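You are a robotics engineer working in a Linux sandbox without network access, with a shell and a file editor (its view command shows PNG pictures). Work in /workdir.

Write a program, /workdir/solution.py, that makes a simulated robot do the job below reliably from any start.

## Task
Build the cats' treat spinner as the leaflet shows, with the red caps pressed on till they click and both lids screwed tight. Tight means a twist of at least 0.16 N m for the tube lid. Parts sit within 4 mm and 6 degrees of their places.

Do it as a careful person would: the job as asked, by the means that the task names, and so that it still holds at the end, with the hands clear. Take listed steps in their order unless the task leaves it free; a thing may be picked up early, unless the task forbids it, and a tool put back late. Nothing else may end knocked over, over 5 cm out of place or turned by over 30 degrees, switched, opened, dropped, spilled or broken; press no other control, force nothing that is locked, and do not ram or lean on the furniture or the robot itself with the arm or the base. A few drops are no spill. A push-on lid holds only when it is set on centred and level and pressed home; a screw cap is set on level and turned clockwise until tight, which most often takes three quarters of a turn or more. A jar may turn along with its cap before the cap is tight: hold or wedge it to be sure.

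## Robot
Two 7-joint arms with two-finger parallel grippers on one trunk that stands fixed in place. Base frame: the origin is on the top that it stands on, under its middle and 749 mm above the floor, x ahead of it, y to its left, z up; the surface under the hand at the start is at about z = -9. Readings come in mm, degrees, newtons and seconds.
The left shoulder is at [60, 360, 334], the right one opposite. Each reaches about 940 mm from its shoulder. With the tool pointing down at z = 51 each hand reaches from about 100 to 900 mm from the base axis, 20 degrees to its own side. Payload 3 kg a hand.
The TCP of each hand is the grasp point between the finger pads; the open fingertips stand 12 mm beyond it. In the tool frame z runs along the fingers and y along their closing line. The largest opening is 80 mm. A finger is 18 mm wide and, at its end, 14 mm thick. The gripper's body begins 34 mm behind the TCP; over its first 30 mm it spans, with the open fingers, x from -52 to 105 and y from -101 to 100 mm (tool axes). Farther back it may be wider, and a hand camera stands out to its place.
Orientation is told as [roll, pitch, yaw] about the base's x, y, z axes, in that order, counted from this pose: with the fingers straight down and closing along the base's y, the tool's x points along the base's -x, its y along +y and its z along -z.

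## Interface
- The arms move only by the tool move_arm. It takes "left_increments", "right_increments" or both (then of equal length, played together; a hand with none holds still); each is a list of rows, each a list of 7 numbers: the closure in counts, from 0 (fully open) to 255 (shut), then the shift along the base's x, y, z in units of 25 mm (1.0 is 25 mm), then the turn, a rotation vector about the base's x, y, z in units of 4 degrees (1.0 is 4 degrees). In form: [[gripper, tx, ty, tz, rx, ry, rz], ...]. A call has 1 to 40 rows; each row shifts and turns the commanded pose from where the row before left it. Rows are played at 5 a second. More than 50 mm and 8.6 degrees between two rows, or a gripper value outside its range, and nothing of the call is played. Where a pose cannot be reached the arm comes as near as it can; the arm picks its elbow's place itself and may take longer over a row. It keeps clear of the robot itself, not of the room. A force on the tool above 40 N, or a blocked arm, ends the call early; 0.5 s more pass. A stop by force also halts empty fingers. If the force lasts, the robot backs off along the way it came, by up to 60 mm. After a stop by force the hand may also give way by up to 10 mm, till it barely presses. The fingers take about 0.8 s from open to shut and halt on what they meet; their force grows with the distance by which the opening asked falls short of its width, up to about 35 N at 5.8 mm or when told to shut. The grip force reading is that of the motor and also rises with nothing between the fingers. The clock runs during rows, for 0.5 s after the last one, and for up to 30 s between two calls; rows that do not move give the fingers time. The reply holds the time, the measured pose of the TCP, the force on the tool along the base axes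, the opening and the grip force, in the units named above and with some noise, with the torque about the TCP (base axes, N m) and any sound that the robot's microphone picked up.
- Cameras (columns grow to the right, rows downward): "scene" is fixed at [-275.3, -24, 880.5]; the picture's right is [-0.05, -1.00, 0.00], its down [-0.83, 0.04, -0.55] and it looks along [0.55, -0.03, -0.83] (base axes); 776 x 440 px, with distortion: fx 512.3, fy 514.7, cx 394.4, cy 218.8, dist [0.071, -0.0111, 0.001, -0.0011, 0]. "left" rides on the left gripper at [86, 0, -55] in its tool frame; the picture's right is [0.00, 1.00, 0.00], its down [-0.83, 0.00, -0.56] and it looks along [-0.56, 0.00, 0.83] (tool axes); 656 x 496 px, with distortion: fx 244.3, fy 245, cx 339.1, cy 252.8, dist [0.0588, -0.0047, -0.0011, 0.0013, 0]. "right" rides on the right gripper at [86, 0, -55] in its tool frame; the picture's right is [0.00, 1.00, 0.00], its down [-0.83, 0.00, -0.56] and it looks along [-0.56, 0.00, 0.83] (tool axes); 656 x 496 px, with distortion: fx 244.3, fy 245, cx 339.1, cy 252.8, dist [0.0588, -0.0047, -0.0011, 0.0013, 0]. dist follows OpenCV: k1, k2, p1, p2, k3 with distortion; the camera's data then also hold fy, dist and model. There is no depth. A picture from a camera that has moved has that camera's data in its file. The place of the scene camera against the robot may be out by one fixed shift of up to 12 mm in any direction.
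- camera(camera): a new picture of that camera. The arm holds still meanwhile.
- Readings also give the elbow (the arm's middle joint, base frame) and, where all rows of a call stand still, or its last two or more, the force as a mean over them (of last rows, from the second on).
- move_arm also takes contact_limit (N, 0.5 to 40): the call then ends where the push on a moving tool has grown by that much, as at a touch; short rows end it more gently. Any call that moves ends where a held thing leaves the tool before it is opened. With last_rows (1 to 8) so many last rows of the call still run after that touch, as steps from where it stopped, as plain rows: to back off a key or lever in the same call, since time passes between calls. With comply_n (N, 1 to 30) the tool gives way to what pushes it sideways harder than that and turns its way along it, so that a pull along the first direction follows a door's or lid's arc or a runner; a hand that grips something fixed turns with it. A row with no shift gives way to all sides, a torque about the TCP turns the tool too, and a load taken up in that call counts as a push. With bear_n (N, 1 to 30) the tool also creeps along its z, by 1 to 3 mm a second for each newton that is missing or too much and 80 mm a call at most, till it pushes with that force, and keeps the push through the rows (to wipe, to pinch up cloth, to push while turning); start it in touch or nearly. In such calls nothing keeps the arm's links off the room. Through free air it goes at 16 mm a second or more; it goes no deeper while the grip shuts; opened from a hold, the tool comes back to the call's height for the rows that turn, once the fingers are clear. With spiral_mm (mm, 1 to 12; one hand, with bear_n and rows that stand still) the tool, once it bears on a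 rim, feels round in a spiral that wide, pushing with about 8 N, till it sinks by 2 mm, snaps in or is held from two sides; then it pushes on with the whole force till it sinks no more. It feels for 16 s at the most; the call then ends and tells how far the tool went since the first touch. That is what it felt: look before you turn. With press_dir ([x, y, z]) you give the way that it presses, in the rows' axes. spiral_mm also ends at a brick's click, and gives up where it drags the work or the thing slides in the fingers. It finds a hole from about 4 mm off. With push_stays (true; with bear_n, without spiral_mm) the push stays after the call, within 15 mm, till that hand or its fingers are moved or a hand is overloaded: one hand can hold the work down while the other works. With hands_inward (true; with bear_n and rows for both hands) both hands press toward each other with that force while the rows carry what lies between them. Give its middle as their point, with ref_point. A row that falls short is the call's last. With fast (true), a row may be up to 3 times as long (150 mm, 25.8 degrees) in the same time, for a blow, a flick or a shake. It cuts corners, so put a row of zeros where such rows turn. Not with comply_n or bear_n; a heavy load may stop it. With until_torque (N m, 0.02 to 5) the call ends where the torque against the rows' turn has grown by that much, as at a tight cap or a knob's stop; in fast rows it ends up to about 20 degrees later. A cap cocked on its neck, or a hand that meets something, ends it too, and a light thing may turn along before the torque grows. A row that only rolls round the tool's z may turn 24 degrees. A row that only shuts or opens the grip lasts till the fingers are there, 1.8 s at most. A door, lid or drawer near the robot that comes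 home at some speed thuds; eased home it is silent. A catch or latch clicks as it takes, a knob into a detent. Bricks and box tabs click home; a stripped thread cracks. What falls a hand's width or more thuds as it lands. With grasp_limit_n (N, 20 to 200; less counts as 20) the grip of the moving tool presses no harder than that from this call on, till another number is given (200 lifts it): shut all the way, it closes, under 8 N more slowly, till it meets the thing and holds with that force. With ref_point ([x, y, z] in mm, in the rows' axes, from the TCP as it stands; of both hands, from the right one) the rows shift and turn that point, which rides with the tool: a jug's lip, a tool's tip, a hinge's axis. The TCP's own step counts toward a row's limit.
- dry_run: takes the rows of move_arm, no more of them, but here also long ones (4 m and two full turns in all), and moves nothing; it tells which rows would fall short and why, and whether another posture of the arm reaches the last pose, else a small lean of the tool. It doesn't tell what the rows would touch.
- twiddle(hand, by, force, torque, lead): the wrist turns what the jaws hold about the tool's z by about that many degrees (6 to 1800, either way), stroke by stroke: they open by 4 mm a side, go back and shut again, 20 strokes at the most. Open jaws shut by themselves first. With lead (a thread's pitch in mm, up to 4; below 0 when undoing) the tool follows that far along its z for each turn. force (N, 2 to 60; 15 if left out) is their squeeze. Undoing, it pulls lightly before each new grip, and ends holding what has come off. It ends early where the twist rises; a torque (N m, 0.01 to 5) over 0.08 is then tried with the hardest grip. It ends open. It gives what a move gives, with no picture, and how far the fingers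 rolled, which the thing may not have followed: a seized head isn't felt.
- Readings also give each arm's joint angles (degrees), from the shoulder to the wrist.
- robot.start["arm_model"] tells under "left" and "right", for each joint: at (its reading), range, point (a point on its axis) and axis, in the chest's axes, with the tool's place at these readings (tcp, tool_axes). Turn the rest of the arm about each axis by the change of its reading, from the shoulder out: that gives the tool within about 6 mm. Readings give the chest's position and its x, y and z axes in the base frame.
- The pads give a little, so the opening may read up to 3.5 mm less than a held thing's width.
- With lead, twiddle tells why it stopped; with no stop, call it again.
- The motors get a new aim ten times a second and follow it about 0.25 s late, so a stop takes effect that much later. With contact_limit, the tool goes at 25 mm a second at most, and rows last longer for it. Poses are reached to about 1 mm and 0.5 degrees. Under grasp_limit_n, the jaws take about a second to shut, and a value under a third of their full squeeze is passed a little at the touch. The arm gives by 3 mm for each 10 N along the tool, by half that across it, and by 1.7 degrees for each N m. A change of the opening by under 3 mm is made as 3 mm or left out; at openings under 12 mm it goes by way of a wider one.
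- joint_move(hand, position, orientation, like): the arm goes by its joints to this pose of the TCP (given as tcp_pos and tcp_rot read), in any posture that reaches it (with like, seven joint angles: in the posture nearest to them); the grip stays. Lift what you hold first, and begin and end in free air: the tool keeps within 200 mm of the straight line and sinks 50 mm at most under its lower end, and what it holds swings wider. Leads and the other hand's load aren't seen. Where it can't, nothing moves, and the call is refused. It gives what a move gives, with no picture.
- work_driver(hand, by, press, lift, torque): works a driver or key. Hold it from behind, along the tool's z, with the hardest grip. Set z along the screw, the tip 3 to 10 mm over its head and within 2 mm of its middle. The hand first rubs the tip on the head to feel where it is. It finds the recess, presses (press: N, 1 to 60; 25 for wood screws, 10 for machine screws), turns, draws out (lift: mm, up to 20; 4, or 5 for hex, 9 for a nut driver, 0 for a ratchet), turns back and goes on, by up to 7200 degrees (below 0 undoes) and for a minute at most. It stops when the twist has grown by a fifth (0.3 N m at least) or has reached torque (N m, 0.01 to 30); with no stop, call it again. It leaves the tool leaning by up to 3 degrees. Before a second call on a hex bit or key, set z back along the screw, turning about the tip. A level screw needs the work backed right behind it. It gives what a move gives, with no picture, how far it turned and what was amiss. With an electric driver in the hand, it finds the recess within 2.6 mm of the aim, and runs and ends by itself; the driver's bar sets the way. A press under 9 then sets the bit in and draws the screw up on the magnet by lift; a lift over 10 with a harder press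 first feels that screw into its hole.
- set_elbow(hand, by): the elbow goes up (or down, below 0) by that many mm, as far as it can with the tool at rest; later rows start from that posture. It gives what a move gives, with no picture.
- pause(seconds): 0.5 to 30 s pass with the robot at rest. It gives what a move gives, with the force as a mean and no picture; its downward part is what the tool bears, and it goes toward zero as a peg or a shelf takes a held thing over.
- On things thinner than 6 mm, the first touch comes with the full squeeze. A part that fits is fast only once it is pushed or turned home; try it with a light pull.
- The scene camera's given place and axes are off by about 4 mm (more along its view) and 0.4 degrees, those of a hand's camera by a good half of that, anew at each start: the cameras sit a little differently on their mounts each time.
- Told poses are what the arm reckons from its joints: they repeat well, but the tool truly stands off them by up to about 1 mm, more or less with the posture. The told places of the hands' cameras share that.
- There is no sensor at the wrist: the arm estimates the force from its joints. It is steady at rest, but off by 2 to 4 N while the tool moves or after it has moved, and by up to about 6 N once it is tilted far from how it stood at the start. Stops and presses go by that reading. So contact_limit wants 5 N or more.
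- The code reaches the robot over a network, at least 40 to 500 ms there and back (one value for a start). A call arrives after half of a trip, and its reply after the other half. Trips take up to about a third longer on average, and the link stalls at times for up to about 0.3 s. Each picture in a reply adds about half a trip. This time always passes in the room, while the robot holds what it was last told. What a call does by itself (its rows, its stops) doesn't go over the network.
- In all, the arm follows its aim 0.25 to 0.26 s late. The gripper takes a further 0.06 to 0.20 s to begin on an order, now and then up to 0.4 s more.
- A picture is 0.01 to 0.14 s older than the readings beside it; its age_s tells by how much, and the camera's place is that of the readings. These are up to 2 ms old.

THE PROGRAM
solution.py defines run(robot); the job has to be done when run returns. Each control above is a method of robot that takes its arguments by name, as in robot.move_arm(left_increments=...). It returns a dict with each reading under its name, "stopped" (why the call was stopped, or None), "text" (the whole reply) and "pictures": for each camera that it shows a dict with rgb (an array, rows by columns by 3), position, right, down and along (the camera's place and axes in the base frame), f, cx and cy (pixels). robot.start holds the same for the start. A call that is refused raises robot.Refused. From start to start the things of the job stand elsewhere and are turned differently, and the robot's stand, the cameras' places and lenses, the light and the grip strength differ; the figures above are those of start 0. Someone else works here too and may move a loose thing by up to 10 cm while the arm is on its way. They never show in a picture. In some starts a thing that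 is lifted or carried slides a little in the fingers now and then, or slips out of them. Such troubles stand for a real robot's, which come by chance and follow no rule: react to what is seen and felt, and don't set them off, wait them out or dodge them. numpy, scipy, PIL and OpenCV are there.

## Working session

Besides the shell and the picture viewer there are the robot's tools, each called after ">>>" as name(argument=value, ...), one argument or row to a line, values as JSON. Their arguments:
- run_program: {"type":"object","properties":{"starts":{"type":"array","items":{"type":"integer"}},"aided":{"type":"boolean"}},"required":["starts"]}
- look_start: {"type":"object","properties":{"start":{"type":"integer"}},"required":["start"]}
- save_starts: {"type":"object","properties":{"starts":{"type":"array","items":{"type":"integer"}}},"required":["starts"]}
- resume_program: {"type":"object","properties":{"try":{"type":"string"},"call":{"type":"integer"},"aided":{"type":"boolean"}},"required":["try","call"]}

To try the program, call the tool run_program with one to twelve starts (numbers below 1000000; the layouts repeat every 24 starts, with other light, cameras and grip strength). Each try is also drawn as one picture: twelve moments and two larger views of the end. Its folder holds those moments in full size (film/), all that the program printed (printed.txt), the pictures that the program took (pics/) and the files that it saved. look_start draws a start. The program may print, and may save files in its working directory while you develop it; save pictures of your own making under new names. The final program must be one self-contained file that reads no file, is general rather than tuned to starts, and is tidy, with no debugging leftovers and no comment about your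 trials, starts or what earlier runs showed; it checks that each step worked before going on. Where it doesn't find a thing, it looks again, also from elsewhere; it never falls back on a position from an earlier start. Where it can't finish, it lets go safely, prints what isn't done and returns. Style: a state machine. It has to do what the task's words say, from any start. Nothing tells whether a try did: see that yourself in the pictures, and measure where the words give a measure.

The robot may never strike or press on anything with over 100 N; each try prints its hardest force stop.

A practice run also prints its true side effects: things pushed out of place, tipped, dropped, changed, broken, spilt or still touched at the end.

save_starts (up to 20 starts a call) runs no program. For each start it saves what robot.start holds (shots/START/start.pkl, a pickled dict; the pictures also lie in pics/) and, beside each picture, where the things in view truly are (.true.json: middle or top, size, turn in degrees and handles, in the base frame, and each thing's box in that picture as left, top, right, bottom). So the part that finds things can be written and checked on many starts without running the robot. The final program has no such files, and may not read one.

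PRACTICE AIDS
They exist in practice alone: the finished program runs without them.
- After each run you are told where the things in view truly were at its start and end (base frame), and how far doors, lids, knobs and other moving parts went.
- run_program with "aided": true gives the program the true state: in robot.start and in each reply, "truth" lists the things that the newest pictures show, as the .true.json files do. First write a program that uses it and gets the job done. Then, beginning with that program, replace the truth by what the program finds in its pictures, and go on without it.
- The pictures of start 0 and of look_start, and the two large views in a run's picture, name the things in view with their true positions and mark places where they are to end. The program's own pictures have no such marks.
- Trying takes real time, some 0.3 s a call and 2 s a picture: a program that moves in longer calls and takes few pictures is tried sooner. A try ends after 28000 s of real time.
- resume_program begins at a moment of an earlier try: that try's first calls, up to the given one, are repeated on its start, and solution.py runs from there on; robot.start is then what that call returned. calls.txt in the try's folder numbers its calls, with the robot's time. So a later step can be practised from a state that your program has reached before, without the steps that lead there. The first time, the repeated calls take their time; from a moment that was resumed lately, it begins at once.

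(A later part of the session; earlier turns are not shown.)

```bash
cd /workdir && sed -n 1780,2160p solution.py
```

```text
            if all(np.abs(posture - other).max() > 15 for other in chosen):
                chosen.append(posture)
        return chosen[:4]

    def travel(self, side, postures):
        """Goes to the first of these postures to which there is a clear way."""
        solids = self.bench.obstacles(floor=TRAVEL_HEIGHT) + placed(self.hands.tool(OTHER[side]), HAND_BULK)
        if self.held is None:
            room = self.room(side, solids)
        elif side == self.side:
            room = self.room(side, solids, load_balls(self.move.part.kind, self.held))
        else:
            room = self.room(side, solids + placed(self.tool() @ self.held, SHAPES[self.move.part.kind].solids))
        for posture in postures * 2:
            way = room.way(self.hands.posture(side), posture, self.random)
            if way is None:
                continue
            try:
                if not all(self.hands.swing(side, leg) for leg in way[1:]):
                    raise Setback(f"the {side} arm was stopped on its way")
                return
            except OutOfReach:
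                room.way_gap += 8
        raise OutOfReach(f"the {side} arm finds no way")

    def park(self, side):
        if np.abs(self.hands.posture(side) - PARKED).max() > 15:
            self.travel(side, [PARKED])

    def use(self, side):
        self.park(OTHER[side])
        self.side = side

    def go(self, *tools, side=None, **options):
        side = side or self.side
        if not self.hands.move(side, *tools, **options):
            raise Setback(f"a move ended early: {self.hands.reading['stopped']}")
        if self.hands.fell_short() and not near(self.hands.tool(side), tools[-1], 4, 3):
            raise OutOfReach("a move fell short")

    def holds(self):
        return self.held is not None and self.hands.opening(self.side) > 10

    def check_hold(self):
        if abs(self.hands.opening(self.side) - self.move.pick.width) > 6:
            raise Setback(f"the {self.move.part.kind} is not held as it should be")

    def is_down(self):
        """Whether the held part has gone as deep into its seat as it goes without force."""
        self.check_hold()
        return "snap" in self.hands.sounds or self.height_over_goal() < (1.7 if self.move.part.kind == "lid" else 4)

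    def let_go(self):
        self.move.part.pose, self.held = self.tool() @ self.held, None
        self.hands.grip(self.side, self.hands.opening(self.side) + 12)

    def measure(self):
        """Takes a picture to see how the part sits in the hand, and where the board is."""
        kind, bench = self.move.part.kind, self.bench
        view = self.eyes.look(self.side)
        self.check_hold()
        fit = fit_in_hand(view, kind, self.tool(), self.held, bench.solids())
        if fit.agreement >= 0.5:
            self.held = inv(self.tool()) @ fit.pose
        elif self.move.seat is not None or self.move.take is not None:
            raise Setback(f"the {kind} does not sit in the hand as it should")
        view = view.without(placed(fit.pose, SHAPES[kind].solids))
        if self.move.seat is not None and not bench.track_board(view, place_of(self.goal())):
            bench.find([view], [bench.board])
            raise Setback("the board is not where it was")

    def look_round(self):
        """Views of the whole table; from somewhat different places each time after the first."""
        hands, views, spread = self.hands, [], np.array([30, 30, 15, 0, 0, 20]) * bool(self.views)
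        for side, lookouts in LOOKOUTS.items():
            self.use(side)
            hands.grip(side, 80)
            shots = []
            for position, yaw, pitch in lookouts:
                change = nudge(shift(position), self.random.uniform(-1, 1, 6) * spread)
                with suppress(OutOfReach):
                    self.travel(side, self.postures_along(side, [change @ tool_at(position, yaw, pitch)]))
                    shots.append(self.eyes.shoot(side))
            if shots and side not in self.eyes.corrections:
                self.eyes.calibrate(side, shots)
            views += [self.eyes.view(side, *shot) for shot in shots]
        if not views:
            raise Setback("the table cannot be looked over")
        return views

    def look_at(self, spot):
        """Close views of a spot from as many sides as the hands can get to."""
        views = {}
        for side in (self.side, OTHER[self.side]):
            for yaw, (height, aside) in itertools.product(range(-150, 180, 60), ((125, 50), (205, 20), (230, 150))):
                tool = tool_at(spot + height * Z, yaw) @ shift(aside * X)
                if yaw not in views and self.planner().reach_cost(
                        side, self.bench.obstacles(), 80, [tool, shift(-20 * Z) @ tool]) < 8:
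                    self.use(side)
                    self.hands.grip(side, 80)
                    with suppress(OutOfReach):
                        self.travel(side, self.postures_along(side, [tool]))
                        views[yaw] = self.eyes.look(side)
        return list(views.values())

    # ---- states

    def survey(self):
        hands, bench = self.hands, self.bench
        for side in SIDES:
            x, _, z = place_of(hands.tool(side))
            if z < 380 and bench.wall is None:
                hands.move_by(side, (np.clip(430 - x, -120, 0), 0, 420 - z))
        self.views = self.look_round()
        bench.review(self.views)
        if bench.board.pose is None:
            bench.find(self.views, [bench.board])
        if bench.board.pose is not None and bench.leaflet.pose is None:
            bench.find_background(self.views)
        if bench.board.pose is None or bench.leaflet.pose is None:
            raise Setback("the board or what stands round it is not found")
        if not self.moves:
            bench.find(self.views, bench.missing())
        return State.SEARCH

    def spot_to_search(self, views, part):
        """The likeliest spot for a lost part, or None. Spots that were searched in vain come later."""
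        ranked = [(rank + 4 * sum(norm(spot - other) < 40 for other in self.searched), spot)
                  for rank, spot in enumerate(itertools.islice(self.bench.likely_spots(views, part), 10))]
        return min(ranked, key=first)[1] if ranked else None

    def search(self):
        bench, views = self.bench, self.views
        for part, attempt in itertools.product(bench.missing(), range(4)):
            if part.pose is None:
                spot = self.lost_at if attempt == 2 else self.spot_to_search(views, part)
                if spot is not None:
                    close_views = self.look_at(spot)
                    bench.find_fallen(self.views, close_views, part, spot)
                    views = self.views + close_views
                    self.searched = self.searched + [spot] if part.pose is None else []
        if bench.missing():
            raise Setback(f"one {bench.missing()[0].kind} is not found")
        return State.CHOOSE

    def choose(self):
        bench = self.bench
        if self.exhausted():
            return State.FINISH
        if bench.missing():
            return State.SURVEY
        for part in bench.loose():
            if part.kind in ("upright", "tube") and bench.seat_under(part) is not None:
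                bench.fit(part, bench.seat_under(part), part.pose)
        if bench.due() is None:
            return State.FINISH
        self.begin(self.planner().best_move(bench.due()))
        return State.APPROACH

    def begin(self, move):
        if move.cost == np.inf:
            raise Setback(f"there is no way to move the next {self.bench.due()}")
        self.move, self.moves, self.tries, self.hands.sounds = move, self.moves + 1, 0, ""

    def approach(self):
        move, part = self.move, self.move.part
        planned = way_down(self.tool_at_part(), move.pick.way)
        self.use(move.pick.side)
        self.hands.grip(self.side, move.pick.opening)
        self.travel(self.side, self.postures_along(self.side, planned, part))
        for closer in (False, True):
            if closer:
                self.go(shift(move.pick.way[1]) @ self.tool_at_part(), step=15)
            self.bench.track_loose(self.eyes.look(self.side), part)
            if part.pose is None or not near(self.tool_at_part(), planned[-1], 8, 8):
                self.go(planned[0])
                return State.CHOOSE
        return State.GRASP if move.pick.width else State.DRAW

    def draw(self):
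        move, part, tool = self.move, self.move.part, self.tool_at_part()
        self.go(shift(8 * Z) @ tool, step=5, contact_limit=10)
        self.hands.move(self.side, shift(-15 * Z) @ tool, step=1.5, contact_limit=6)
        self.go(shift((place_of(move.goal) - place_of(part.pose)) * (1, 1, 0)) @ self.tool(),
                step=5, bear_n=6, press_dir=[0, 0, -1])
        part.pose = move.goal
        self.go(*way_down(shift((tool[2, 3] - self.tool()[2, 3]) * Z) @ self.tool(), move.pick.way)[-2::-1], step=15)
        return State.LOCATE

    def grasp(self):
        move, part = self.move, self.move.part
        tools = way_down(self.tool_at_part(), move.pick.way)
        seated = move.seat is not None and move.seat == self.bench.seat_under(part)
        self.hands.move(self.side, *tools[1:], step=5, contact_limit=10)
        if not near(self.tool(), tools[-1], 2.5, 2):
            raise Setback(f"the fingers met something beside the {part.kind}")
        if seated and part.kind == "lid":
            return State.SCREW
        self.hands.grip(self.side, 0)
        if abs(self.hands.opening(self.side) - move.pick.width) > 6:
            self.hands.grip(self.side, move.pick.opening)
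            raise Setback(f"the fingers do not get hold of the {part.kind}")
        self.held, part.pose = inv(self.tool()) @ part.pose @ move.pick.slew, None
        self.setbacks_at_grasp = len(self.setbacks)
        if seated:
            return State.PRESS
        self.go(*tools[-2::-1], step=15)
        self.check_hold()
        return State.CARRY

    def carry(self):
        move = self.move
        if move.seat is not None:
            then, tools = State.ALIGN, way_in(move.part.kind, self.goal(), inv(self.held), self.bench.board.pose)
        elif move.take is not None:
            then, tools = State.HAND_OVER, way_ahead(self.tool_over_goal())
        else:
            then, tools = State.LAY_DOWN, way_down(self.tool_over_goal())
        self.travel(self.side, self.postures_along(self.side, tools))
        planned = self.held
        self.measure()
        return then if near(inv(self.held), inv(planned), 6, 8) or self.exhausted() else State.REPLAN

    def hand_over(self):
        hands, giver, take = self.hands, self.side, self.move.take
        self.go(self.tool_over_goal())
        hands.grip(take.side, take.opening)
        self.travel(take.side, self.postures_along(take.side, way_ahead(self.goal() @ take.tool)))
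        self.measure()
        pose = self.tool() @ self.held
        self.go(*way_ahead(pose @ take.tool), side=take.side, step=5, contact_limit=10)
        hands.grip(take.side, 0)
        if abs(hands.opening(take.side) - take.width) > 6:
            raise Setback(f"the {take.side} hand does not get hold of the {self.move.part.kind}")
        hands.grip(giver, self.move.pick.width + 12)
        self.side, self.held, self.move = take.side, inv(hands.tool(take.side)) @ pose, self.move._replace(pick=take)
        self.go(way_ahead(hands.tool(giver))[0], side=giver, step=15)
        self.check_hold()
        return State.REPLAN

    def replan(self):
        move = self.move
        self.park(OTHER[self.side])
        pick = move.pick._replace(cost=0, tool=inv(self.held), width=self.hands.opening(self.side))
        may_fit = (move.part.kind == self.bench.due() and not self.exhausted()
                   and len(self.setbacks) < self.setbacks_at_grasp + 2)
        self.begin(self.planner().move_from_hand(move.part, pick, may_fit))
        return State.CARRY

    def lay_down(self):
        self.go(self.tool_over_goal(HOVER), step=15)
        if self.hands.move(self.side, self.tool_over_goal(10), step=5, contact_limit=8):
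            self.hands.move(self.side, self.tool_over_goal(-0.5), step=2, contact_limit=7)
        self.check_hold()
        self.let_go()
        self.go(shift(LIFT * Z) @ self.tool())
        if len(self.setbacks) > self.setbacks_at_grasp and not self.exhausted():
            return State.SURVEY
        return State.LOCATE

    def locate(self):
        """Sees where a part has come to rest, unless it was left in its proper lie."""
        bench, part = self.bench, self.move.part
        if not bench.lies_as_usual(part):
            spot, part.pose = place_of(part.pose), None
            bench.find_fallen([], self.look_at(spot), part, spot)
        return State.CHOOSE

    def align(self):
        height = ENTRY[self.move.part.kind] + 7
        self.hands.move(self.side, self.tool_over_goal(self.height_over_goal()))
        for _ in range(3):
            self.go(self.tool_over_goal(height), step=5, contact_limit=9)
            self.measure()
            if near(self.tool(), self.tool_over_goal(height), 1.5, 1):
                break
        return State.INSERT

    def insert(self):
        hands, kind = self.hands, self.move.part.kind
        self.go(self.tool_over_goal(ENTRY[kind] + 3), step=2)
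        hands.move(self.side, self.tool_over_goal(ENTRY[kind] + 1), self.tool_over_goal(-1), step=2, contact_limit=7)
        if not self.is_down():
            hands.move(self.side, self.tool_over_goal(-1), step=1, contact_limit=7)
        if not self.is_down():
            hands.move(self.side, rest=10, bear_n=10, spiral_mm=3, press_dir=[0, 0, -1])
        if not self.is_down():
            self.tries += 1
            if self.tries > 2:
                raise Setback(f"the {kind} does not go in")
            return State.ALIGN
        if kind == "cap":
            return State.PRESS
        self.let_go()
        return State.SCREW if kind == "lid" else State.CHECK

    def press(self):
        for depth in (5, 3, 2, 1):
            if "snap" not in self.hands.sounds:
                self.hands.move_by(self.side, -depth * Z, step=1)
        if "snap" not in self.hands.sounds:
            raise Setback("the cap does not click")
        self.let_go()
        return State.CHECK

    def stroke(self, by, torque):
        """Turns the lid with the fingers between the caps; tells how far it went and whether it is tight."""
        hands = self.hands
        middle = nearest_in_turn(screwing_poses(self.goal(), self.bench.board.pose), self.tool())
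        self.go(middle @ turn(-by / 2 * Z))
        hands.call("twiddle", hand=self.side, by=by, force=30, torque=torque, lead=LID_PITCH)
        stopped = hands.reading["stopped"]
        if stopped and "rose" not in stopped:
            raise Setback(f"the lid cannot be turned: {stopped}")
        return hands.reading["fingers rolled"], bool(stopped)

    def screw(self):
        for _ in range(30):
            if self.stroke(STROKE, LID_TORQUE)[1]:
                rolled, tight = self.stroke(STROKE, 1.2 * LID_TORQUE)
                if tight and rolled < 35:
                    return State.CHECK
        raise Setback("the lid does not get tight")

    def check(self):
        """Looks at the part in its seat. A tube that is left swung aside is set straight by its lid."""
        bench, part, at_part = self.bench, self.move.part, self.tool()
        self.go(shift(60 * Z) @ at_part, step=15)
        view = self.eyes.look(self.side)
        bench.put(bench.board, shift((place_of(part.pose) - place_of(self.goal())) * (1, 1, 0)) @ bench.board.pose)
        bench.track_board(view.without(part.solids()), place_of(self.goal()))
        goal = self.goal() @ shift(-LID_TRAVEL * Z * (part.kind == "lid"))
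        fit = max((seek_edges([view], SHAPES[part.kind], goal @ turn(angle * Z), goal,
                              (2, 3, 3, 4, 1, 8) if part.kind == "lid" else (2, 2, 3, 2, 1, 2), bench.solids(part))
                   for angle in range(0, 120 if part.kind == "lid" else 1, 15)), key=lambda fit: fit.agreement)
        _, aside, above = place_of(inv(goal) @ fit.pose)
        seen_home = fit.agreement > 0.42 and above < 2.5 and sits_at(part.kind, fit.pose, self.goal())
        if not seen_home and "snap" not in self.hands.sounds:
            part.pose = None
            raise Setback(f"the {part.kind} is not seen in its seat")
        if part.kind == "lid" and abs(aside) > MOST_SWING and self.tries < 3:
            self.tries += 1
            self.go(at_part, step=10, contact_limit=10)
            return State.SCREW
        bench.fit(part, self.move.seat, fit.pose if part.kind == "lid" else goal)
        self.go(shift(40 * Z) @ self.tool())
        return State.CHOOSE

    def recover(self):
        """Gets the hands away from each other and from the work."""
        hands, other = self.hands, OTHER[self.side]
        with suppress(Setback):
            if norm(place_of(self.tool()) - place_of(hands.tool(other))) < 70:
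                hands.grip(other, 66)
                hands.move(other, way_ahead(hands.tool(other))[0], step=15)
            hands.move_by(self.side, np.clip(280 - place_of(self.tool())[2], 10, 130) * Z, step=10)
        if self.held is not None and not self.holds():
            self.held = None
        if self.held is None:
            return State.FINISH if self.exhausted() else State.SURVEY
        return State.REPLAN if len(self.setbacks) < self.setbacks_at_grasp + 6 else State.FINISH

    def finish(self):
        with suppress(Setback):
            if self.holds():
                self.hands.move_by(self.side, (self.bench.table + 14 - place_of(self.tool())[2]) * Z, contact_limit=7)
                self.let_go()
                self.hands.move_by(self.side, LIFT * Z)
        for side in (self.side, OTHER[self.side]):
            with suppress(Setback):
                self.park(side)
        for kind, name in STEP_NAMES.items():
            if self.bench.open_seats(kind):
                print(f"Not done: {len(self.bench.open_seats(kind))} of the {len(SEATS[kind])} {name}.")
        if self.bench.due() is not None and self.setbacks:
            print(f"The last setback: {self.setbacks[-1]}.")
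        return State.DONE


def run(robot):
    Job(robot).run()
```

>>> run_program(
  starts=[3000,3001,3002,3003],
  aided=false,
)

```text
start 3000: the program ran to its end; ended at 967 s after 422 calls; force stops 0; side effects: none; picture: runs/040_start3000/film.png
truly, at the start (base frame, mm): spinner board middle [242.0, -165.0, 8.0], turned 41.0 degrees; slotted upright middle [27.0, 163.0, -1.0], turned 39.0 degrees; slotted upright middle [102.0, 99.0, -1.0], turned 33.0 degrees; slotted upright middle [227.0, -12.0, -1.0], turned 51.0 degrees; treat tube middle [528.0, -273.0, 39.0], turned 129.0 degrees; treat tube middle [377.0, -439.0, 39.0], turned 174.0 degrees; end cap middle [415.0, 170.0, 0.0], turned 28.0 degrees; end cap middle [439.0, 10.0, 0.0], turned 21.0 degrees; end cap middle [157.0, 259.0, 0.0], turned -109.0 degrees; tube lid middle [457.0, -87.0, -1.0], turned 143.0 degrees; tube lid middle [345.0, -299.0, -1.0], turned 43.0 degrees; leaflet middle [736.0, -177.0, 124.0], turned -52.0 degrees
truly, at the end (base frame, mm): spinner board middle [241.0, -165.0, 8.0], turned 41.0 degrees; slotted upright middle [300.0, -114.0, 66.0], turned -139.0 degrees; slotted upright middle [241.0, -165.0, 66.0], turned -139.0 degrees; slotted upright middle [182.0, -216.0, 66.0], turned -139.0 degrees; treat tube middle [270.0, -139.0, 97.0], turned 42.0 degrees; treat tube middle [211.0, -191.0, 97.0], turned -138.0 degrees; end cap middle [300.0, -114.0, 133.0], turned -139.0 degrees; end cap middle [241.0, -165.0, 133.0], turned -139.0 degrees; end cap middle [182.0, -216.0, 133.0], turned -139.0 degrees; tube lid middle [270.0, -139.0, 141.0], turned 162.0 degrees; tube lid middle [211.0, -191.0, 141.0], turned -78.0 degrees

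start 3001: the program ran to its end; ended at 767 s after 351 calls; force stops 0; side effects: none; picture: runs/040_start3001/film.png
truly, at the start (base frame, mm): spinner board middle [461.0, -145.0, 10.0], turned -69.0 degrees; slotted upright middle [180.0, 178.0, 2.0], turned -14.0 degrees; slotted upright middle [337.0, 115.0, 2.0], turned 4.0 degrees; slotted upright middle [261.0, -87.0, 2.0], turned 25.0 degrees; treat tube middle [413.0, -370.0, 41.0], turned -92.0 degrees; treat tube middle [482.0, -557.0, 41.0], turned 73.0 degrees; end cap middle [585.0, 181.0, 2.0], turned -65.0 degrees; end cap middle [393.0, 309.0, 2.0], turned 15.0 degrees; end cap middle [331.0, 311.0, 2.0], turned 119.0 degrees; tube lid middle [556.0, -411.0, 2.0], turned 28.0 degrees; tube lid middle [278.0, -278.0, 2.0], turned -171.0 degrees; leaflet middle [742.0, -372.0, 126.0], turned -72.0 degrees
truly, at the end (base frame, mm): spinner board middle [461.0, -145.0, 10.0], turned -69.0 degrees; slotted upright middle [461.0, -145.0, 68.0], turned 112.0 degrees; slotted upright middle [433.0, -72.0, 68.0], turned 112.0 degrees; slotted upright middle [490.0, -218.0, 68.0], turned 111.0 degrees; treat tube middle [476.0, -182.0, 99.0], turned -69.0 degrees; treat tube middle [447.0, -109.0, 99.0], turned 112.0 degrees; end cap middle [461.0, -145.0, 135.0], turned -69.0 degrees; end cap middle [433.0, -73.0, 135.0], turned 112.0 degrees; end cap middle [490.0, -218.0, 135.0], turned 112.0 degrees; tube lid middle [476.0, -182.0, 143.0], turned -69.0 degrees; tube lid middle [447.0, -109.0, 143.0], turned 142.0 degrees

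start 3002: the program ran to its end; ended at 787 s after 395 calls; force stops 0; side effects: none; picture: runs/040_start3002/film.png
truly, at the start (base frame, mm): spinner board middle [347.0, -117.0, 15.0], turned -53.0 degrees; slotted upright middle [138.0, 203.0, 7.0], turned 22.0 degrees; slotted upright middle [218.0, 144.0, 7.0], turned 33.0 degrees; slotted upright middle [147.0, -3.0, 7.0], turned 38.0 degrees; treat tube middle [399.0, -346.0, 46.0], turned 62.0 degrees; treat tube middle [447.0, -426.0, 46.0], turned 6.0 degrees; end cap middle [315.0, 135.0, 7.0], turned 108.0 degrees; end cap middle [444.0, -51.0, 7.0], turned 42.0 degrees; end cap middle [276.0, 283.0, 7.0], turned -106.0 degrees; tube lid middle [266.0, -305.0, 7.0], turned 121.0 degrees; tube lid middle [503.0, -290.0, 7.0], turned -132.0 degrees; leaflet middle [744.0, -209.0, 131.0], turned -54.0 degrees
truly, at the end (base frame, mm): spinner board middle [347.0, -117.0, 15.0], turned -53.0 degrees; slotted upright middle [347.0, -117.0, 73.0], turned 127.0 degrees; slotted upright middle [301.0, -55.0, 73.0], turned 127.0 degrees; slotted upright middle [394.0, -180.0, 73.0], turned 127.0 degrees; treat tube middle [371.0, -148.0, 104.0], turned 126.0 degrees; treat tube middle [324.0, -86.0, 104.0], turned 127.0 degrees; end cap middle [301.0, -55.0, 140.0], turned 127.0 degrees; end cap middle [394.0, -180.0, 140.0], turned 127.0 degrees; end cap middle [347.0, -117.0, 140.0], turned -53.0 degrees; tube lid middle [371.0, -148.0, 148.0], turned 36.0 degrees; tube lid middle [324.0, -85.0, 148.0], turned 68.0 degrees

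start 3003: the program ran to its end; ended at 796 s after 384 calls; force stops 0; side effects: none; picture: runs/040_start3003/film.png
truly, at the start (base frame, mm): spinner board middle [386.0, -156.0, 14.0], turned -49.0 degrees; slotted upright middle [102.0, 108.0, 6.0], turned 50.0 degrees; slotted upright middle [149.0, 60.0, 6.0], turned 44.0 degrees; slotted upright middle [176.0, -74.0, 6.0], turned 33.0 degrees; treat tube middle [354.0, -350.0, 45.0], turned 162.0 degrees; treat tube middle [703.0, -384.0, 45.0], turned 165.0 degrees; end cap middle [320.0, 8.0, 6.0], turned 149.0 degrees; end cap middle [242.0, 196.0, 6.0], turned -89.0 degrees; end cap middle [216.0, -156.0, 6.0], turned -75.0 degrees; tube lid middle [237.0, -273.0, 6.0], turned -132.0 degrees; tube lid middle [653.0, -468.0, 6.0], turned 60.0 degrees; leaflet middle [733.0, -167.0, 130.0], turned -45.0 degrees
truly, at the end (base frame, mm): spinner board middle [386.0, -156.0, 14.0], turned -49.0 degrees; slotted upright middle [386.0, -156.0, 72.0], turned 131.0 degrees; slotted upright middle [335.0, -97.0, 72.0], turned 131.0 degrees; slotted upright middle [437.0, -215.0, 72.0], turned 131.0 degrees; treat tube middle [411.0, -184.0, 103.0], turned 131.0 degrees; treat tube middle [360.0, -127.0, 103.0], turned 130.0 degrees; end cap middle [336.0, -98.0, 139.0], turned -49.0 degrees; end cap middle [437.0, -215.0, 139.0], turned -49.0 degrees; end cap middle [386.0, -156.0, 139.0], turned -49.0 degrees; tube lid middle [361.0, -127.0, 147.0], turned 161.0 degrees; tube lid middle [411.0, -185.0, 147.0], turned -49.0 degrees
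```

View /workdir/runs/040_start3000/film.png

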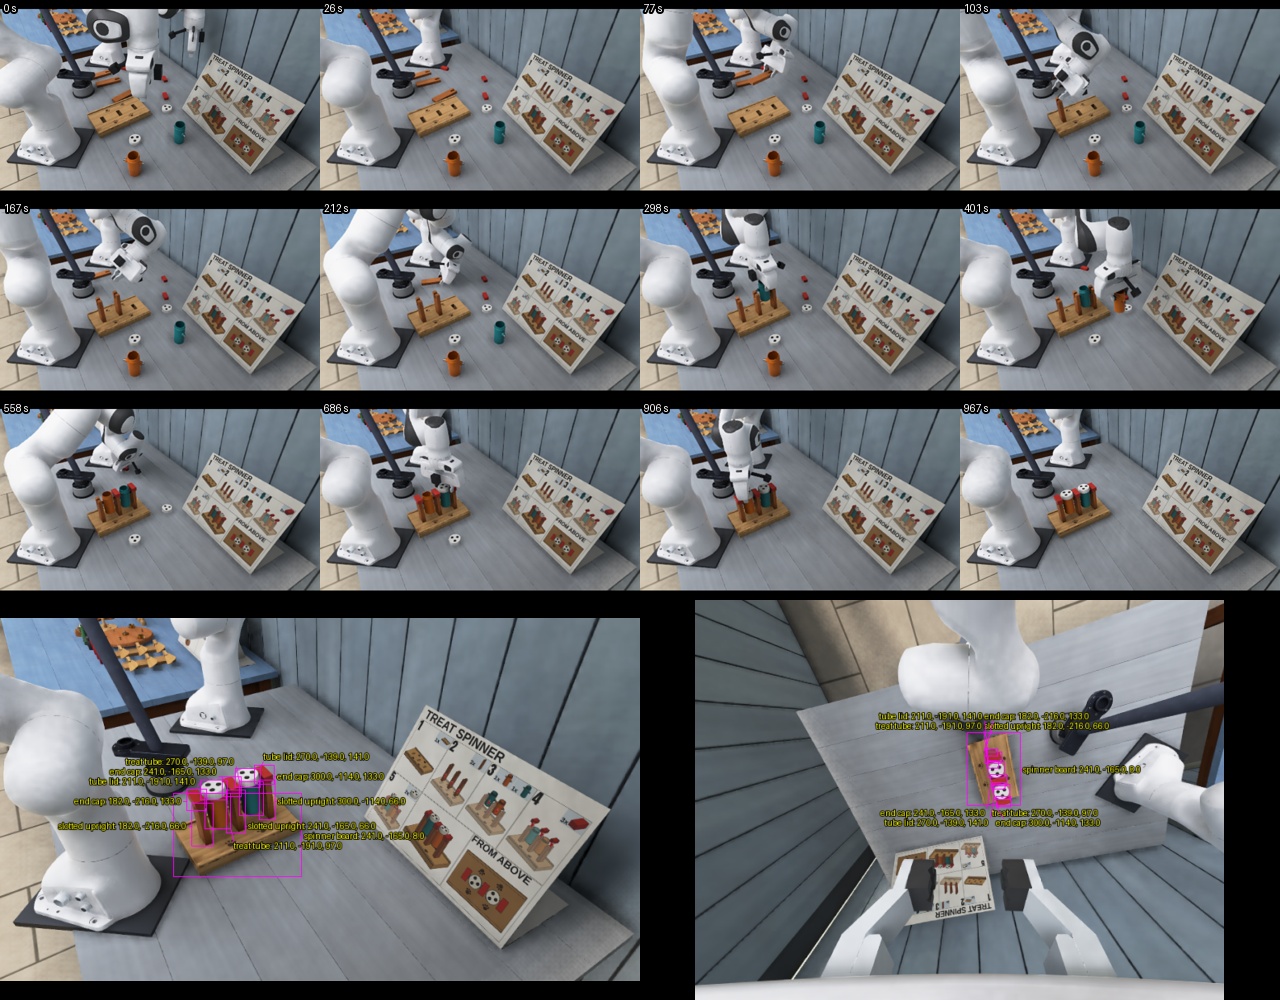

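```bash
cd /workdir && ls runs/040_start3000 && cat runs/040_start300*/printed.txt | head; sed -n 1,5p runs/040_start3000/calls.txt | cut -c1-400; echo ...; sed -n 60,130p runs/040_start3000/calls.txt | cut -c1-260; tail -50 runs/040_start3000/calls.txt | cut -c1-300
```

```text
calls.txt
film
film.png
pics
printed.txt
solution.py
1 2.3 s move_arm
2 4.1 s move_arm
3 5.9 s joint_move
4 7.8 s joint_move
5 9.2 s joint_move
...
60 115.7 s camera
61 117.8 s move_arm
62 119.2 s pause
63 119.5 s camera
64 122.6 s move_arm
65 124.0 s move_arm
66 126.8 s move_arm
67 128.6 s joint_move
68 131.8 s joint_move
69 135.3 s joint_move
70 136.7 s pause
71 137.0 s camera
72 138.3 s move_arm
73 141.9 s move_arm
74 143.3 s pause
75 143.6 s camera
76 145.3 s move_arm
77 148.9 s move_arm
78 150.3 s move_arm
79 152.1 s move_arm
80 153.5 s pause
81 153.8 s camera
82 155.3 s move_arm
83 166.7 s move_arm
84 170.6 s joint_move
85 174.1 s joint_move
86 175.4 s pause
87 175.8 s camera
88 178.0 s move_arm
89 179.4 s pause
90 179.7 s camera
91 182.1 s move_arm
92 184.5 s move_arm
93 190.7 s move_arm
94 193.5 s move_arm
95 195.3 s move_arm
96 196.8 s joint_move
97 199.1 s joint_move
98 200.5 s pause
99 200.8 s camera
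100 202.5 s move_arm
101 204.1 s joint_move
102 205.4 s pause
103 205.7 s camera
104 207.8 s move_arm
105 209.2 s pause
106 209.4 s camera
107 212.5 s move_arm
108 214.4 s move_arm
109 217.2 s move_arm
110 222.6 s joint_move
111 224.3 s joint_move
112 225.7 s pause
113 225.9 s camera
114 227.3 s move_arm
115 230.9 s move_arm
116 232.3 s pause
117 232.6 s camera
118 234.3 s move_arm
119 236.0 s move_arm
120 239.4 s move_arm
121 247.4 s move_arm
122 248.6 s move_arm
123 250.2 s move_arm
124 251.6 s pause
125 251.9 s camera
126 253.5 s move_arm
127 260.3 s joint_move
128 261.5 s move_arm
129 264.7 s joint_move
130 267.1 s joint_move
373 805.5 s pause
374 805.8 s camera
375 809.1 s move_arm
376 810.8 s move_arm
377 813.6 s move_arm
378 815.3 s joint_move
379 817.0 s joint_move
380 818.4 s pause
381 818.7 s camera
382 820.3 s move_arm
383 822.1 s move_arm
384 823.5 s pause
385 823.8 s camera
386 825.4 s move_arm
387 826.8 s pause
388 827.1 s camera
389 828.8 s move_arm
390 831.5 s move_arm
391 833.3 s move_arm
392 834.5 s move_arm
393 836.1 s move_arm
394 842.7 s twiddle
395 845.1 s move_arm
396 851.7 s twiddle
397 854.1 s move_arm
398 860.7 s twiddle
399 863.1 s move_arm
400 869.7 s twiddle
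401 872.1 s move_arm
402 878.7 s twiddle
403 881.1 s move_arm
404 888.0 s twiddle
405 890.5 s move_arm
406 897.4 s twiddle
407 899.8 s move_arm
408 906.4 s twiddle
409 908.8 s move_arm
410 915.4 s twiddle
411 917.9 s move_arm
412 924.5 s twiddle
413 926.9 s move_arm
414 941.6 s twiddle
415 943.1 s move_arm
416 956.3 s twiddle
417 958.1 s move_arm
418 959.5 s pause
419 959.8 s camera
420 962.1 s move_arm
421 964.2 s joint_move
422 967.0 s joint_move
```

```bash
cd /workdir && cat > dev/count.py <<'E'
import sys,glob,re
for d in sorted(sum((glob.glob(f'runs/{a}_start*') for a in sys.argv[1:]),[])):
    L=[l.split() for l in open(d+'/calls.txt')]
    s=''.join({'move_arm':'m','joint_move':'j','pause':'p','camera':'c','twiddle':'t'}.get(l[3],'?') for l in L)
    looks=[(L[m.start()][1],m.group().count('c')) for m in re.finditer(r'(j+pc){3,}',s)]
    tw=[m.group().count('t') for m in re.finditer(r'(mt)+',s)]
    print(d,len(L),'multi-looks',looks,'strokes',tw,'printed',repr(open(d+'/printed.txt').read()))
E
python3 dev/count.py 040
```

```text
runs/040_start3000 422 multi-looks [('5.9', 7)] strokes [12, 12] printed ''
runs/040_start3001 351 multi-looks [('6.0', 7)] strokes [12, 12] printed ''
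runs/040_start3002 395 multi-looks [('5.7', 7)] strokes [12, 12] printed ''
runs/040_start3003 384 multi-looks [('5.8', 7)] strokes [12, 12] printed ''
```

>>> run_program(
  starts=[3004,3005,3006,3007,3008,3009,3010,3011,3012,3013],
  aided=false,
)

```text
start 3004: the program ran to its end; ended at 915 s after 387 calls; force stops 0; side effects: none; picture: runs/041_start3004/film.png
truly, at the start (base frame, mm): spinner board middle [381.0, -165.0, 7.0], turned -50.0 degrees; slotted upright middle [150.0, 192.0, -1.0], turned 35.0 degrees; slotted upright middle [213.0, 101.0, -1.0], turned 46.0 degrees; slotted upright middle [234.0, -48.0, -1.0], turned 60.0 degrees; treat tube middle [405.0, -381.0, 38.0], turned -50.0 degrees; treat tube middle [672.0, -389.0, 38.0], turned -41.0 degrees; end cap middle [128.0, -95.0, -1.0], turned 34.0 degrees; end cap middle [392.0, 13.0, -1.0], turned 30.0 degrees; end cap middle [2.0, 112.0, -1.0], turned 43.0 degrees; tube lid middle [222.0, -180.0, -1.0], turned -118.0 degrees; tube lid middle [457.0, -479.0, -1.0], turned -40.0 degrees; leaflet middle [672.0, -104.0, 123.0], turned -61.0 degrees
truly, at the end (base frame, mm): spinner board middle [378.0, -168.0, 7.0], turned -50.0 degrees; slotted upright middle [428.0, -227.0, 65.0], turned 130.0 degrees; slotted upright middle [328.0, -108.0, 65.0], turned 130.0 degrees; slotted upright middle [378.0, -168.0, 65.0], turned 130.0 degrees; treat tube middle [402.0, -197.0, 96.0], turned 130.0 degrees; treat tube middle [353.0, -138.0, 96.0], turned 130.0 degrees; end cap middle [428.0, -227.0, 132.0], turned -50.0 degrees; end cap middle [378.0, -168.0, 132.0], turned -50.0 degrees; end cap middle [328.0, -108.0, 132.0], turned -50.0 degrees;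 tube lid middle [353.0, -138.0, 140.0], turned 10.0 degrees; tube lid middle [402.0, -197.0, 140.0], turned -50.0 degrees

start 3005: the program ran to its end; ended at 768 s after 359 calls; force stops 0; side effects: none; picture: runs/041_start3005/film.png
truly, at the start (base frame, mm): spinner board middle [349.0, -229.0, 15.0], turned 22.0 degrees; slotted upright middle [128.0, 154.0, 6.0], turned 14.0 degrees; slotted upright middle [188.0, 87.0, 6.0], turned 35.0 degrees; slotted upright middle [151.0, -56.0, 6.0], turned 56.0 degrees; treat tube middle [597.0, -324.0, 46.0], turned -162.0 degrees; treat tube middle [520.0, -419.0, 46.0], turned -84.0 degrees; end cap middle [518.0, 98.0, 7.0], turned 14.0 degrees; end cap middle [353.0, 63.0, 7.0], turned 33.0 degrees; end cap middle [344.0, 207.0, 7.0], turned -9.0 degrees; tube lid middle [304.0, -69.0, 7.0], turned -156.0 degrees; tube lid middle [451.0, -499.0, 7.0], turned -147.0 degrees; leaflet middle [702.0, -153.0, 131.0], turned -53.0 degrees
truly, at the end (base frame, mm): spinner board middle [349.0, -229.0, 15.0], turned 21.0 degrees; slotted upright middle [421.0, -201.0, 73.0], turned -159.0 degrees; slotted upright middle [276.0, -258.0, 73.0], turned -158.0 degrees; slotted upright middle [349.0, -229.0, 73.0], turned -159.0 degrees; treat tube middle [385.0, -215.0, 104.0], turned -159.0 degrees; treat tube middle [312.0, -244.0, 104.0], turned 21.0 degrees; end cap middle [349.0, -229.0, 140.0], turned 21.0 degrees; end cap middle [276.0, -258.0, 140.0], turned 21.0 degrees; end cap middle [421.0, -201.0, 140.0], turned -159.0 degrees; tube lid middle [312.0, -244.0, 148.0], turned -40.0 degrees; tube lid middle [385.0, -215.0, 148.0], turned 111.0 degrees

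start 3006: the program ran to its end; ended at 858 s after 412 calls; force stops 0; side effects: none; picture: runs/041_start3006/film.png
truly, at the start (base frame, mm): spinner board middle [319.0, -142.0, 11.0], turned 124.0 degrees; slotted upright middle [65.0, 153.0, 3.0], turned 33.0 degrees; slotted upright middle [197.0, 134.0, 3.0], turned 10.0 degrees; slotted upright middle [264.0, 46.0, 3.0], turned 39.0 degrees; treat tube middle [500.0, -257.0, 42.0], turned 20.0 degrees; treat tube middle [526.0, -379.0, 42.0], turned 147.0 degrees; end cap middle [441.0, 37.0, 3.0], turned 162.0 degrees; end cap middle [137.0, 250.0, 3.0], turned -119.0 degrees; end cap middle [347.0, 195.0, 3.0], turned -179.0 degrees; tube lid middle [641.0, -357.0, 3.0], turned 90.0 degrees; tube lid middle [261.0, -431.0, 3.0], turned -60.0 degrees; leaflet middle [778.0, -232.0, 128.0], turned -57.0 degrees
truly, at the end (base frame, mm): spinner board middle [319.0, -142.0, 11.0], turned 124.0 degrees; slotted upright middle [362.0, -207.0, 69.0], turned 124.0 degrees; slotted upright middle [319.0, -142.0, 69.0], turned 124.0 degrees; slotted upright middle [276.0, -77.0, 69.0], turned 124.0 degrees; treat tube middle [340.0, -174.0, 100.0], turned 124.0 degrees; treat tube middle [297.0, -109.0, 100.0], turned -56.0 degrees; end cap middle [362.0, -207.0, 137.0], turned -57.0 degrees; end cap middle [276.0, -77.0, 137.0], turned -56.0 degrees; end cap middle [319.0, -142.0, 137.0], turned -57.0 degrees; tube lid middle [297.0, -109.0, 144.0], turned 33.0 degrees; tube lid middle [340.0, -174.0, 144.0], turned 3.0 degrees

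start 3007: the program ran to its end; ended at 1057 s after 483 calls; force stops 0; side effects: none; picture: runs/041_start3007/film.png
truly, at the start (base frame, mm): spinner board middle [266.0, -203.0, 11.0], turned -152.0 degrees; slotted upright middle [99.0, 150.0, 2.0], turned 60.0 degrees; slotted upright middle [225.0, 94.0, 2.0], turned 34.0 degrees; slotted upright middle [134.0, -96.0, 2.0], turned 59.0 degrees; treat tube middle [412.0, -436.0, 42.0], turned -25.0 degrees; treat tube middle [530.0, -336.0, 42.0], turned -147.0 degrees; end cap middle [422.0, -80.0, 3.0], turned 34.0 degrees; end cap middle [409.0, 103.0, 3.0], turned -148.0 degrees; end cap middle [381.0, 220.0, 3.0], turned -114.0 degrees; tube lid middle [497.0, -167.0, 2.0], turned -157.0 degrees; tube lid middle [473.0, -538.0, 2.0], turned -103.0 degrees; leaflet middle [774.0, -219.0, 127.0], turned -56.0 degrees
truly, at the end (base frame, mm): spinner board middle [267.0, -203.0, 11.0], turned -153.0 degrees; slotted upright middle [336.0, -168.0, 69.0], turned -153.0 degrees; slotted upright middle [266.0, -203.0, 69.0], turned -153.0 degrees; slotted upright middle [197.0, -238.0, 69.0], turned -153.0 degrees; treat tube middle [232.0, -221.0, 100.0], turned 27.0 degrees; treat tube middle [301.0, -185.0, 100.0], turned -153.0 degrees; end cap middle [336.0, -168.0, 136.0], turned 27.0 degrees; end cap middle [266.0, -203.0, 136.0], turned -153.0 degrees; end cap middle [197.0, -238.0, 136.0], turned -153.0 degrees; tube lid middle [301.0, -185.0, 143.0], turned 87.0 degrees; tube lid middle [232.0, -221.0, 143.0], turned -5.0 degrees

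start 3008: the program ran to its end; ended at 795 s after 377 calls; force stops 0; side effects: none; picture: runs/041_start3008/film.png
truly, at the start (base frame, mm): spinner board middle [341.0, -103.0, 16.0], turned 122.0 degrees; slotted upright middle [119.0, 170.0, 8.0], turned -2.0 degrees; slotted upright middle [134.0, 48.0, 8.0], turned 32.0 degrees; slotted upright middle [190.0, -1.0, 8.0], turned 34.0 degrees; treat tube middle [419.0, -326.0, 47.0], turned -29.0 degrees; treat tube middle [423.0, -554.0, 47.0], turned 37.0 degrees; end cap middle [568.0, -19.0, 8.0], turned 86.0 degrees; end cap middle [450.0, 192.0, 8.0], turned -65.0 degrees; end cap middle [339.0, 128.0, 8.0], turned 137.0 degrees; tube lid middle [130.0, -126.0, 8.0], turned -58.0 degrees; tube lid middle [302.0, -313.0, 8.0], turned -63.0 degrees; leaflet middle [709.0, -260.0, 132.0], turned -65.0 degrees
truly, at the end (base frame, mm): spinner board middle [341.0, -103.0, 16.0], turned 122.0 degrees; slotted upright middle [341.0, -103.0, 74.0], turned 122.0 degrees; slotted upright middle [299.0, -37.0, 74.0], turned 122.0 degrees; slotted upright middle [382.0, -169.0, 74.0], turned 123.0 degrees; treat tube middle [362.0, -136.0, 105.0], turned -58.0 degrees; treat tube middle [320.0, -71.0, 105.0], turned -57.0 degrees; end cap middle [341.0, -103.0, 141.0], turned -57.0 degrees; end cap middle [382.0, -169.0, 141.0], turned -57.0 degrees; end cap middle [299.0, -37.0, 141.0], turned 122.0 degrees; tube lid middle [362.0, -136.0, 149.0], turned 152.0 degrees; tube lid middle [320.0, -71.0, 149.0], turned -147.0 degrees

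start 3009: the program ran to its end; ended at 1457 s after 773 calls; force stops 0; side effects: none; picture: runs/041_start3009/film.png
truly, at the start (base frame, mm): spinner board middle [169.0, -149.0, 14.0], turned -155.0 degrees; slotted upright middle [141.0, 231.0, 5.0], turned 30.0 degrees; slotted upright middle [353.0, 219.0, 5.0], turned 10.0 degrees; slotted upright middle [351.0, 78.0, 5.0], turned 31.0 degrees; treat tube middle [425.0, -275.0, 45.0], turned -161.0 degrees; treat tube middle [429.0, -467.0, 45.0], turned 70.0 degrees; end cap middle [266.0, 364.0, 6.0], turned 56.0 degrees; end cap middle [452.0, 8.0, 6.0], turned 9.0 degrees; end cap middle [433.0, -68.0, 6.0], turned 128.0 degrees; tube lid middle [405.0, -177.0, 5.0], turned -122.0 degrees; tube lid middle [293.0, -347.0, 5.0], turned 104.0 degrees; leaflet middle [687.0, -305.0, 130.0], turned -79.0 degrees
truly, at the end (base frame, mm): spinner board middle [168.0, -150.0, 14.0], turned -156.0 degrees; slotted upright middle [238.0, -118.0, 72.0], turned -156.0 degrees; slotted upright middle [167.0, -150.0, 72.0], turned -156.0 degrees; slotted upright middle [96.0, -182.0, 72.0], turned -156.0 degrees; treat tube middle [202.0, -134.0, 103.0], turned 24.0 degrees; treat tube middle [132.0, -166.0, 103.0], turned -155.0 degrees; end cap middle [96.0, -182.0, 139.0], turned 24.0 degrees; end cap middle [167.0, -150.0, 139.0], turned -156.0 degrees; end cap middle [238.0, -118.0, 139.0], turned -156.0 degrees; tube lid middle [202.0, -134.0, 146.0], turned -93.0 degrees; tube lid middle [132.0, -166.0, 146.0], turned -65.0 degrees

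start 3010: the program ran to its end; ended at 1263 s after 623 calls; force stops 0; side effects: none; picture: runs/041_start3010/film.png
truly, at the start (base frame, mm): spinner board middle [127.0, -101.0, 14.0], turned 33.0 degrees; slotted upright middle [-20.0, 165.0, 6.0], turned 10.0 degrees; slotted upright middle [233.0, 233.0, 6.0], turned 51.0 degrees; slotted upright middle [271.0, 124.0, 6.0], turned 30.0 degrees; treat tube middle [344.0, -215.0, 45.0], turned -79.0 degrees; treat tube middle [493.0, -259.0, 45.0], turned -159.0 degrees; end cap middle [97.0, 179.0, 6.0], turned 6.0 degrees; end cap middle [207.0, 330.0, 6.0], turned 102.0 degrees; end cap middle [394.0, 112.0, 6.0], turned -116.0 degrees; tube lid middle [315.0, 22.0, 6.0], turned -53.0 degrees; tube lid middle [567.0, -416.0, 6.0], turned -122.0 degrees; leaflet middle [706.0, -151.0, 130.0], turned -59.0 degrees
truly, at the end (base frame, mm): spinner board middle [128.0, -99.0, 14.0], turned 33.0 degrees; slotted upright middle [193.0, -57.0, 72.0], turned -147.0 degrees; slotted upright middle [128.0, -99.0, 72.0], turned -147.0 degrees; slotted upright middle [62.0, -141.0, 72.0], turned -147.0 degrees; treat tube middle [95.0, -120.0, 103.0], turned 33.0 degrees; treat tube middle [161.0, -78.0, 103.0], turned -147.0 degrees; end cap middle [128.0, -99.0, 139.0], turned -147.0 degrees; end cap middle [62.0, -141.0, 139.0], turned 33.0 degrees; end cap middle [193.0, -57.0, 139.0], turned -147.0 degrees; tube lid middle [161.0, -78.0, 147.0], turned 123.0 degrees; tube lid middle [95.0, -120.0, 147.0], turned 180.0 degrees

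start 3011: the program ran to its end; ended at 864 s after 406 calls; force stops 0; side effects: none; picture: runs/041_start3011/film.png
truly, at the start (base frame, mm): spinner board middle [422.0, -41.0, 13.0], turned -141.0 degrees; slotted upright middle [114.0, 182.0, 4.0], turned 73.0 degrees; slotted upright middle [171.0, 92.0, 4.0], turned 38.0 degrees; slotted upright middle [183.0, -106.0, 4.0], turned 45.0 degrees; treat tube middle [341.0, -321.0, 44.0], turned -166.0 degrees; treat tube middle [440.0, -558.0, 44.0], turned 150.0 degrees; end cap middle [450.0, 157.0, 5.0], turned -150.0 degrees; end cap middle [359.0, 198.0, 5.0], turned -163.0 degrees; end cap middle [294.0, -190.0, 5.0], turned 102.0 degrees; tube lid middle [475.0, -204.0, 4.0], turned -13.0 degrees; tube lid middle [437.0, -300.0, 4.0], turned 122.0 degrees; leaflet middle [788.0, -239.0, 129.0], turned -60.0 degrees
truly, at the end (base frame, mm): spinner board middle [422.0, -41.0, 13.0], turned -141.0 degrees; slotted upright middle [422.0, -41.0, 71.0], turned -141.0 degrees; slotted upright middle [362.0, -90.0, 71.0], turned -141.0 degrees; slotted upright middle [483.0, 8.0, 71.0], turned -141.0 degrees; treat tube middle [453.0, -16.0, 102.0], turned -141.0 degrees; treat tube middle [392.0, -66.0, 102.0], turned -141.0 degrees; end cap middle [422.0, -41.0, 138.0], turned 39.0 degrees; end cap middle [483.0, 8.0, 138.0], turned -141.0 degrees; end cap middle [362.0, -90.0, 138.0], turned 39.0 degrees; tube lid middle [453.0, -16.0, 145.0], turned 70.0 degrees; tube lid middle [392.0, -66.0, 145.0], turned -22.0 degrees

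start 3012: the program ran to its end; ended at 1075 s after 466 calls; force stops 0; side effects: none; picture: runs/041_start3012/film.png
truly, at the start (base frame, mm): spinner board middle [375.0, -143.0, 10.0], turned 18.0 degrees; slotted upright middle [284.0, 262.0, 2.0], turned -15.0 degrees; slotted upright middle [295.0, 168.0, 2.0], turned 3.0 degrees; slotted upright middle [297.0, 77.0, 2.0], turned -2.0 degrees; treat tube middle [624.0, -68.0, 41.0], turned 27.0 degrees; treat tube middle [451.0, -438.0, 41.0], turned 115.0 degrees; end cap middle [576.0, 327.0, 2.0], turned -59.0 degrees; end cap middle [435.0, 89.0, 2.0], turned -54.0 degrees; end cap middle [618.0, 26.0, 2.0], turned 41.0 degrees; tube lid middle [185.0, -203.0, 2.0], turned -163.0 degrees; tube lid middle [365.0, -437.0, 2.0], turned 2.0 degrees; leaflet middle [700.0, -363.0, 126.0], turned -89.0 degrees
truly, at the end (base frame, mm): spinner board middle [375.0, -143.0, 10.0], turned 18.0 degrees; slotted upright middle [375.0, -143.0, 68.0], turned -162.0 degrees; slotted upright middle [300.0, -167.0, 68.0], turned -162.0 degrees; slotted upright middle [449.0, -119.0, 68.0], turned -162.0 degrees; treat tube middle [337.0, -155.0, 99.0], turned 18.0 degrees; treat tube middle [411.0, -131.0, 99.0], turned -162.0 degrees; end cap middle [449.0, -119.0, 135.0], turned -162.0 degrees; end cap middle [300.0, -167.0, 135.0], turned -162.0 degrees; end cap middle [375.0, -143.0, 135.0], turned -162.0 degrees; tube lid middle [411.0, -131.0, 143.0], turned -42.0 degrees; tube lid middle [338.0, -155.0, 143.0], turned -132.0 degrees

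start 3013: the program ran to its end; ended at 789 s after 351 calls; force stops 0; side effects: none; picture: runs/041_start3013/film.png
truly, at the start (base frame, mm): spinner board middle [487.0, -126.0, 7.0], turned 128.0 degrees; slotted upright middle [170.0, 143.0, -1.0], turned 59.0 degrees; slotted upright middle [156.0, -10.0, -1.0], turned 35.0 degrees; slotted upright middle [264.0, -71.0, -1.0], turned 53.0 degrees; treat tube middle [676.0, -222.0, 38.0], turned -129.0 degrees; treat tube middle [789.0, -408.0, 38.0], turned -119.0 degrees; end cap middle [28.0, 142.0, -1.0], turned -60.0 degrees; end cap middle [359.0, 60.0, -1.0], turned 159.0 degrees; end cap middle [257.0, 53.0, -1.0], turned -50.0 degrees; tube lid middle [375.0, -293.0, -1.0], turned -60.0 degrees; tube lid middle [556.0, -452.0, -1.0], turned 56.0 degrees; leaflet middle [856.0, -103.0, 124.0], turned -40.0 degrees
truly, at the end (base frame, mm): spinner board middle [487.0, -126.0, 7.0], turned 128.0 degrees; slotted upright middle [534.0, -188.0, 65.0], turned 128.0 degrees; slotted upright middle [487.0, -126.0, 65.0], turned 128.0 degrees; slotted upright middle [439.0, -64.0, 65.0], turned 128.0 degrees; treat tube middle [511.0, -157.0, 96.0], turned -52.0 degrees; treat tube middle [462.0, -95.0, 96.0], turned -52.0 degrees; end cap middle [439.0, -64.0, 133.0], turned 128.0 degrees; end cap middle [534.0, -188.0, 133.0], turned 128.0 degrees; end cap middle [487.0, -126.0, 133.0], turned -52.0 degrees; tube lid middle [462.0, -95.0, 140.0], turned 67.0 degrees; tube lid middle [511.0, -157.0, 140.0], turned -82.0 degrees
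```

```bash
cd /workdir && python3 dev/count.py 041; ls runs/041_start3009/pics | wc -l; ls runs/041_start3009/pics | head -8
```

```text
runs/041_start3004 384 multi-looks [('6.0', 7)] strokes [12, 12] printed ''
runs/041_start3005 359 multi-looks [('6.5', 7)] strokes [12, 12] printed ''
runs/041_start3006 401 multi-looks [('6.3', 7)] strokes [12, 12] printed ''
runs/041_start3007 478 multi-looks [('5.7', 7), ('198.6', 4), ('218.1', 9)] strokes [12, 12] printed ''
runs/041_start3008 377 multi-looks [('5.6', 7)] strokes [12, 12] printed ''
runs/041_start3009 720 multi-looks [('6.2', 7), ('78.8', 4), ('97.6', 9), ('283.7', 6), ('715.5', 4), ('732.5', 9), ('835.7', 13), ('1204.3', 4), ('1220.0', 9)] strokes [12, 12] printed ''
runs/041_start3010 592 multi-looks [('5.3', 7), ('264.3', 12), ('509.1', 4), ('524.9', 9)] strokes [12, 12, 2] printed ''
runs/041_start3011 406 multi-looks [('5.1', 7)] strokes [12, 12] printed ''
runs/041_start3012 466 multi-looks [('6.4', 7), ('399.4', 4), ('420.8', 9), ('618.7', 6)] strokes [12, 12] printed ''
runs/041_start3013 351 multi-looks [('6.3', 7)] strokes [12, 12] printed ''
288
000_left.json
000_left.png
000_right.json
000_right.png
000_scene.json
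000_scene.png
007_right.json
007_right.png
```

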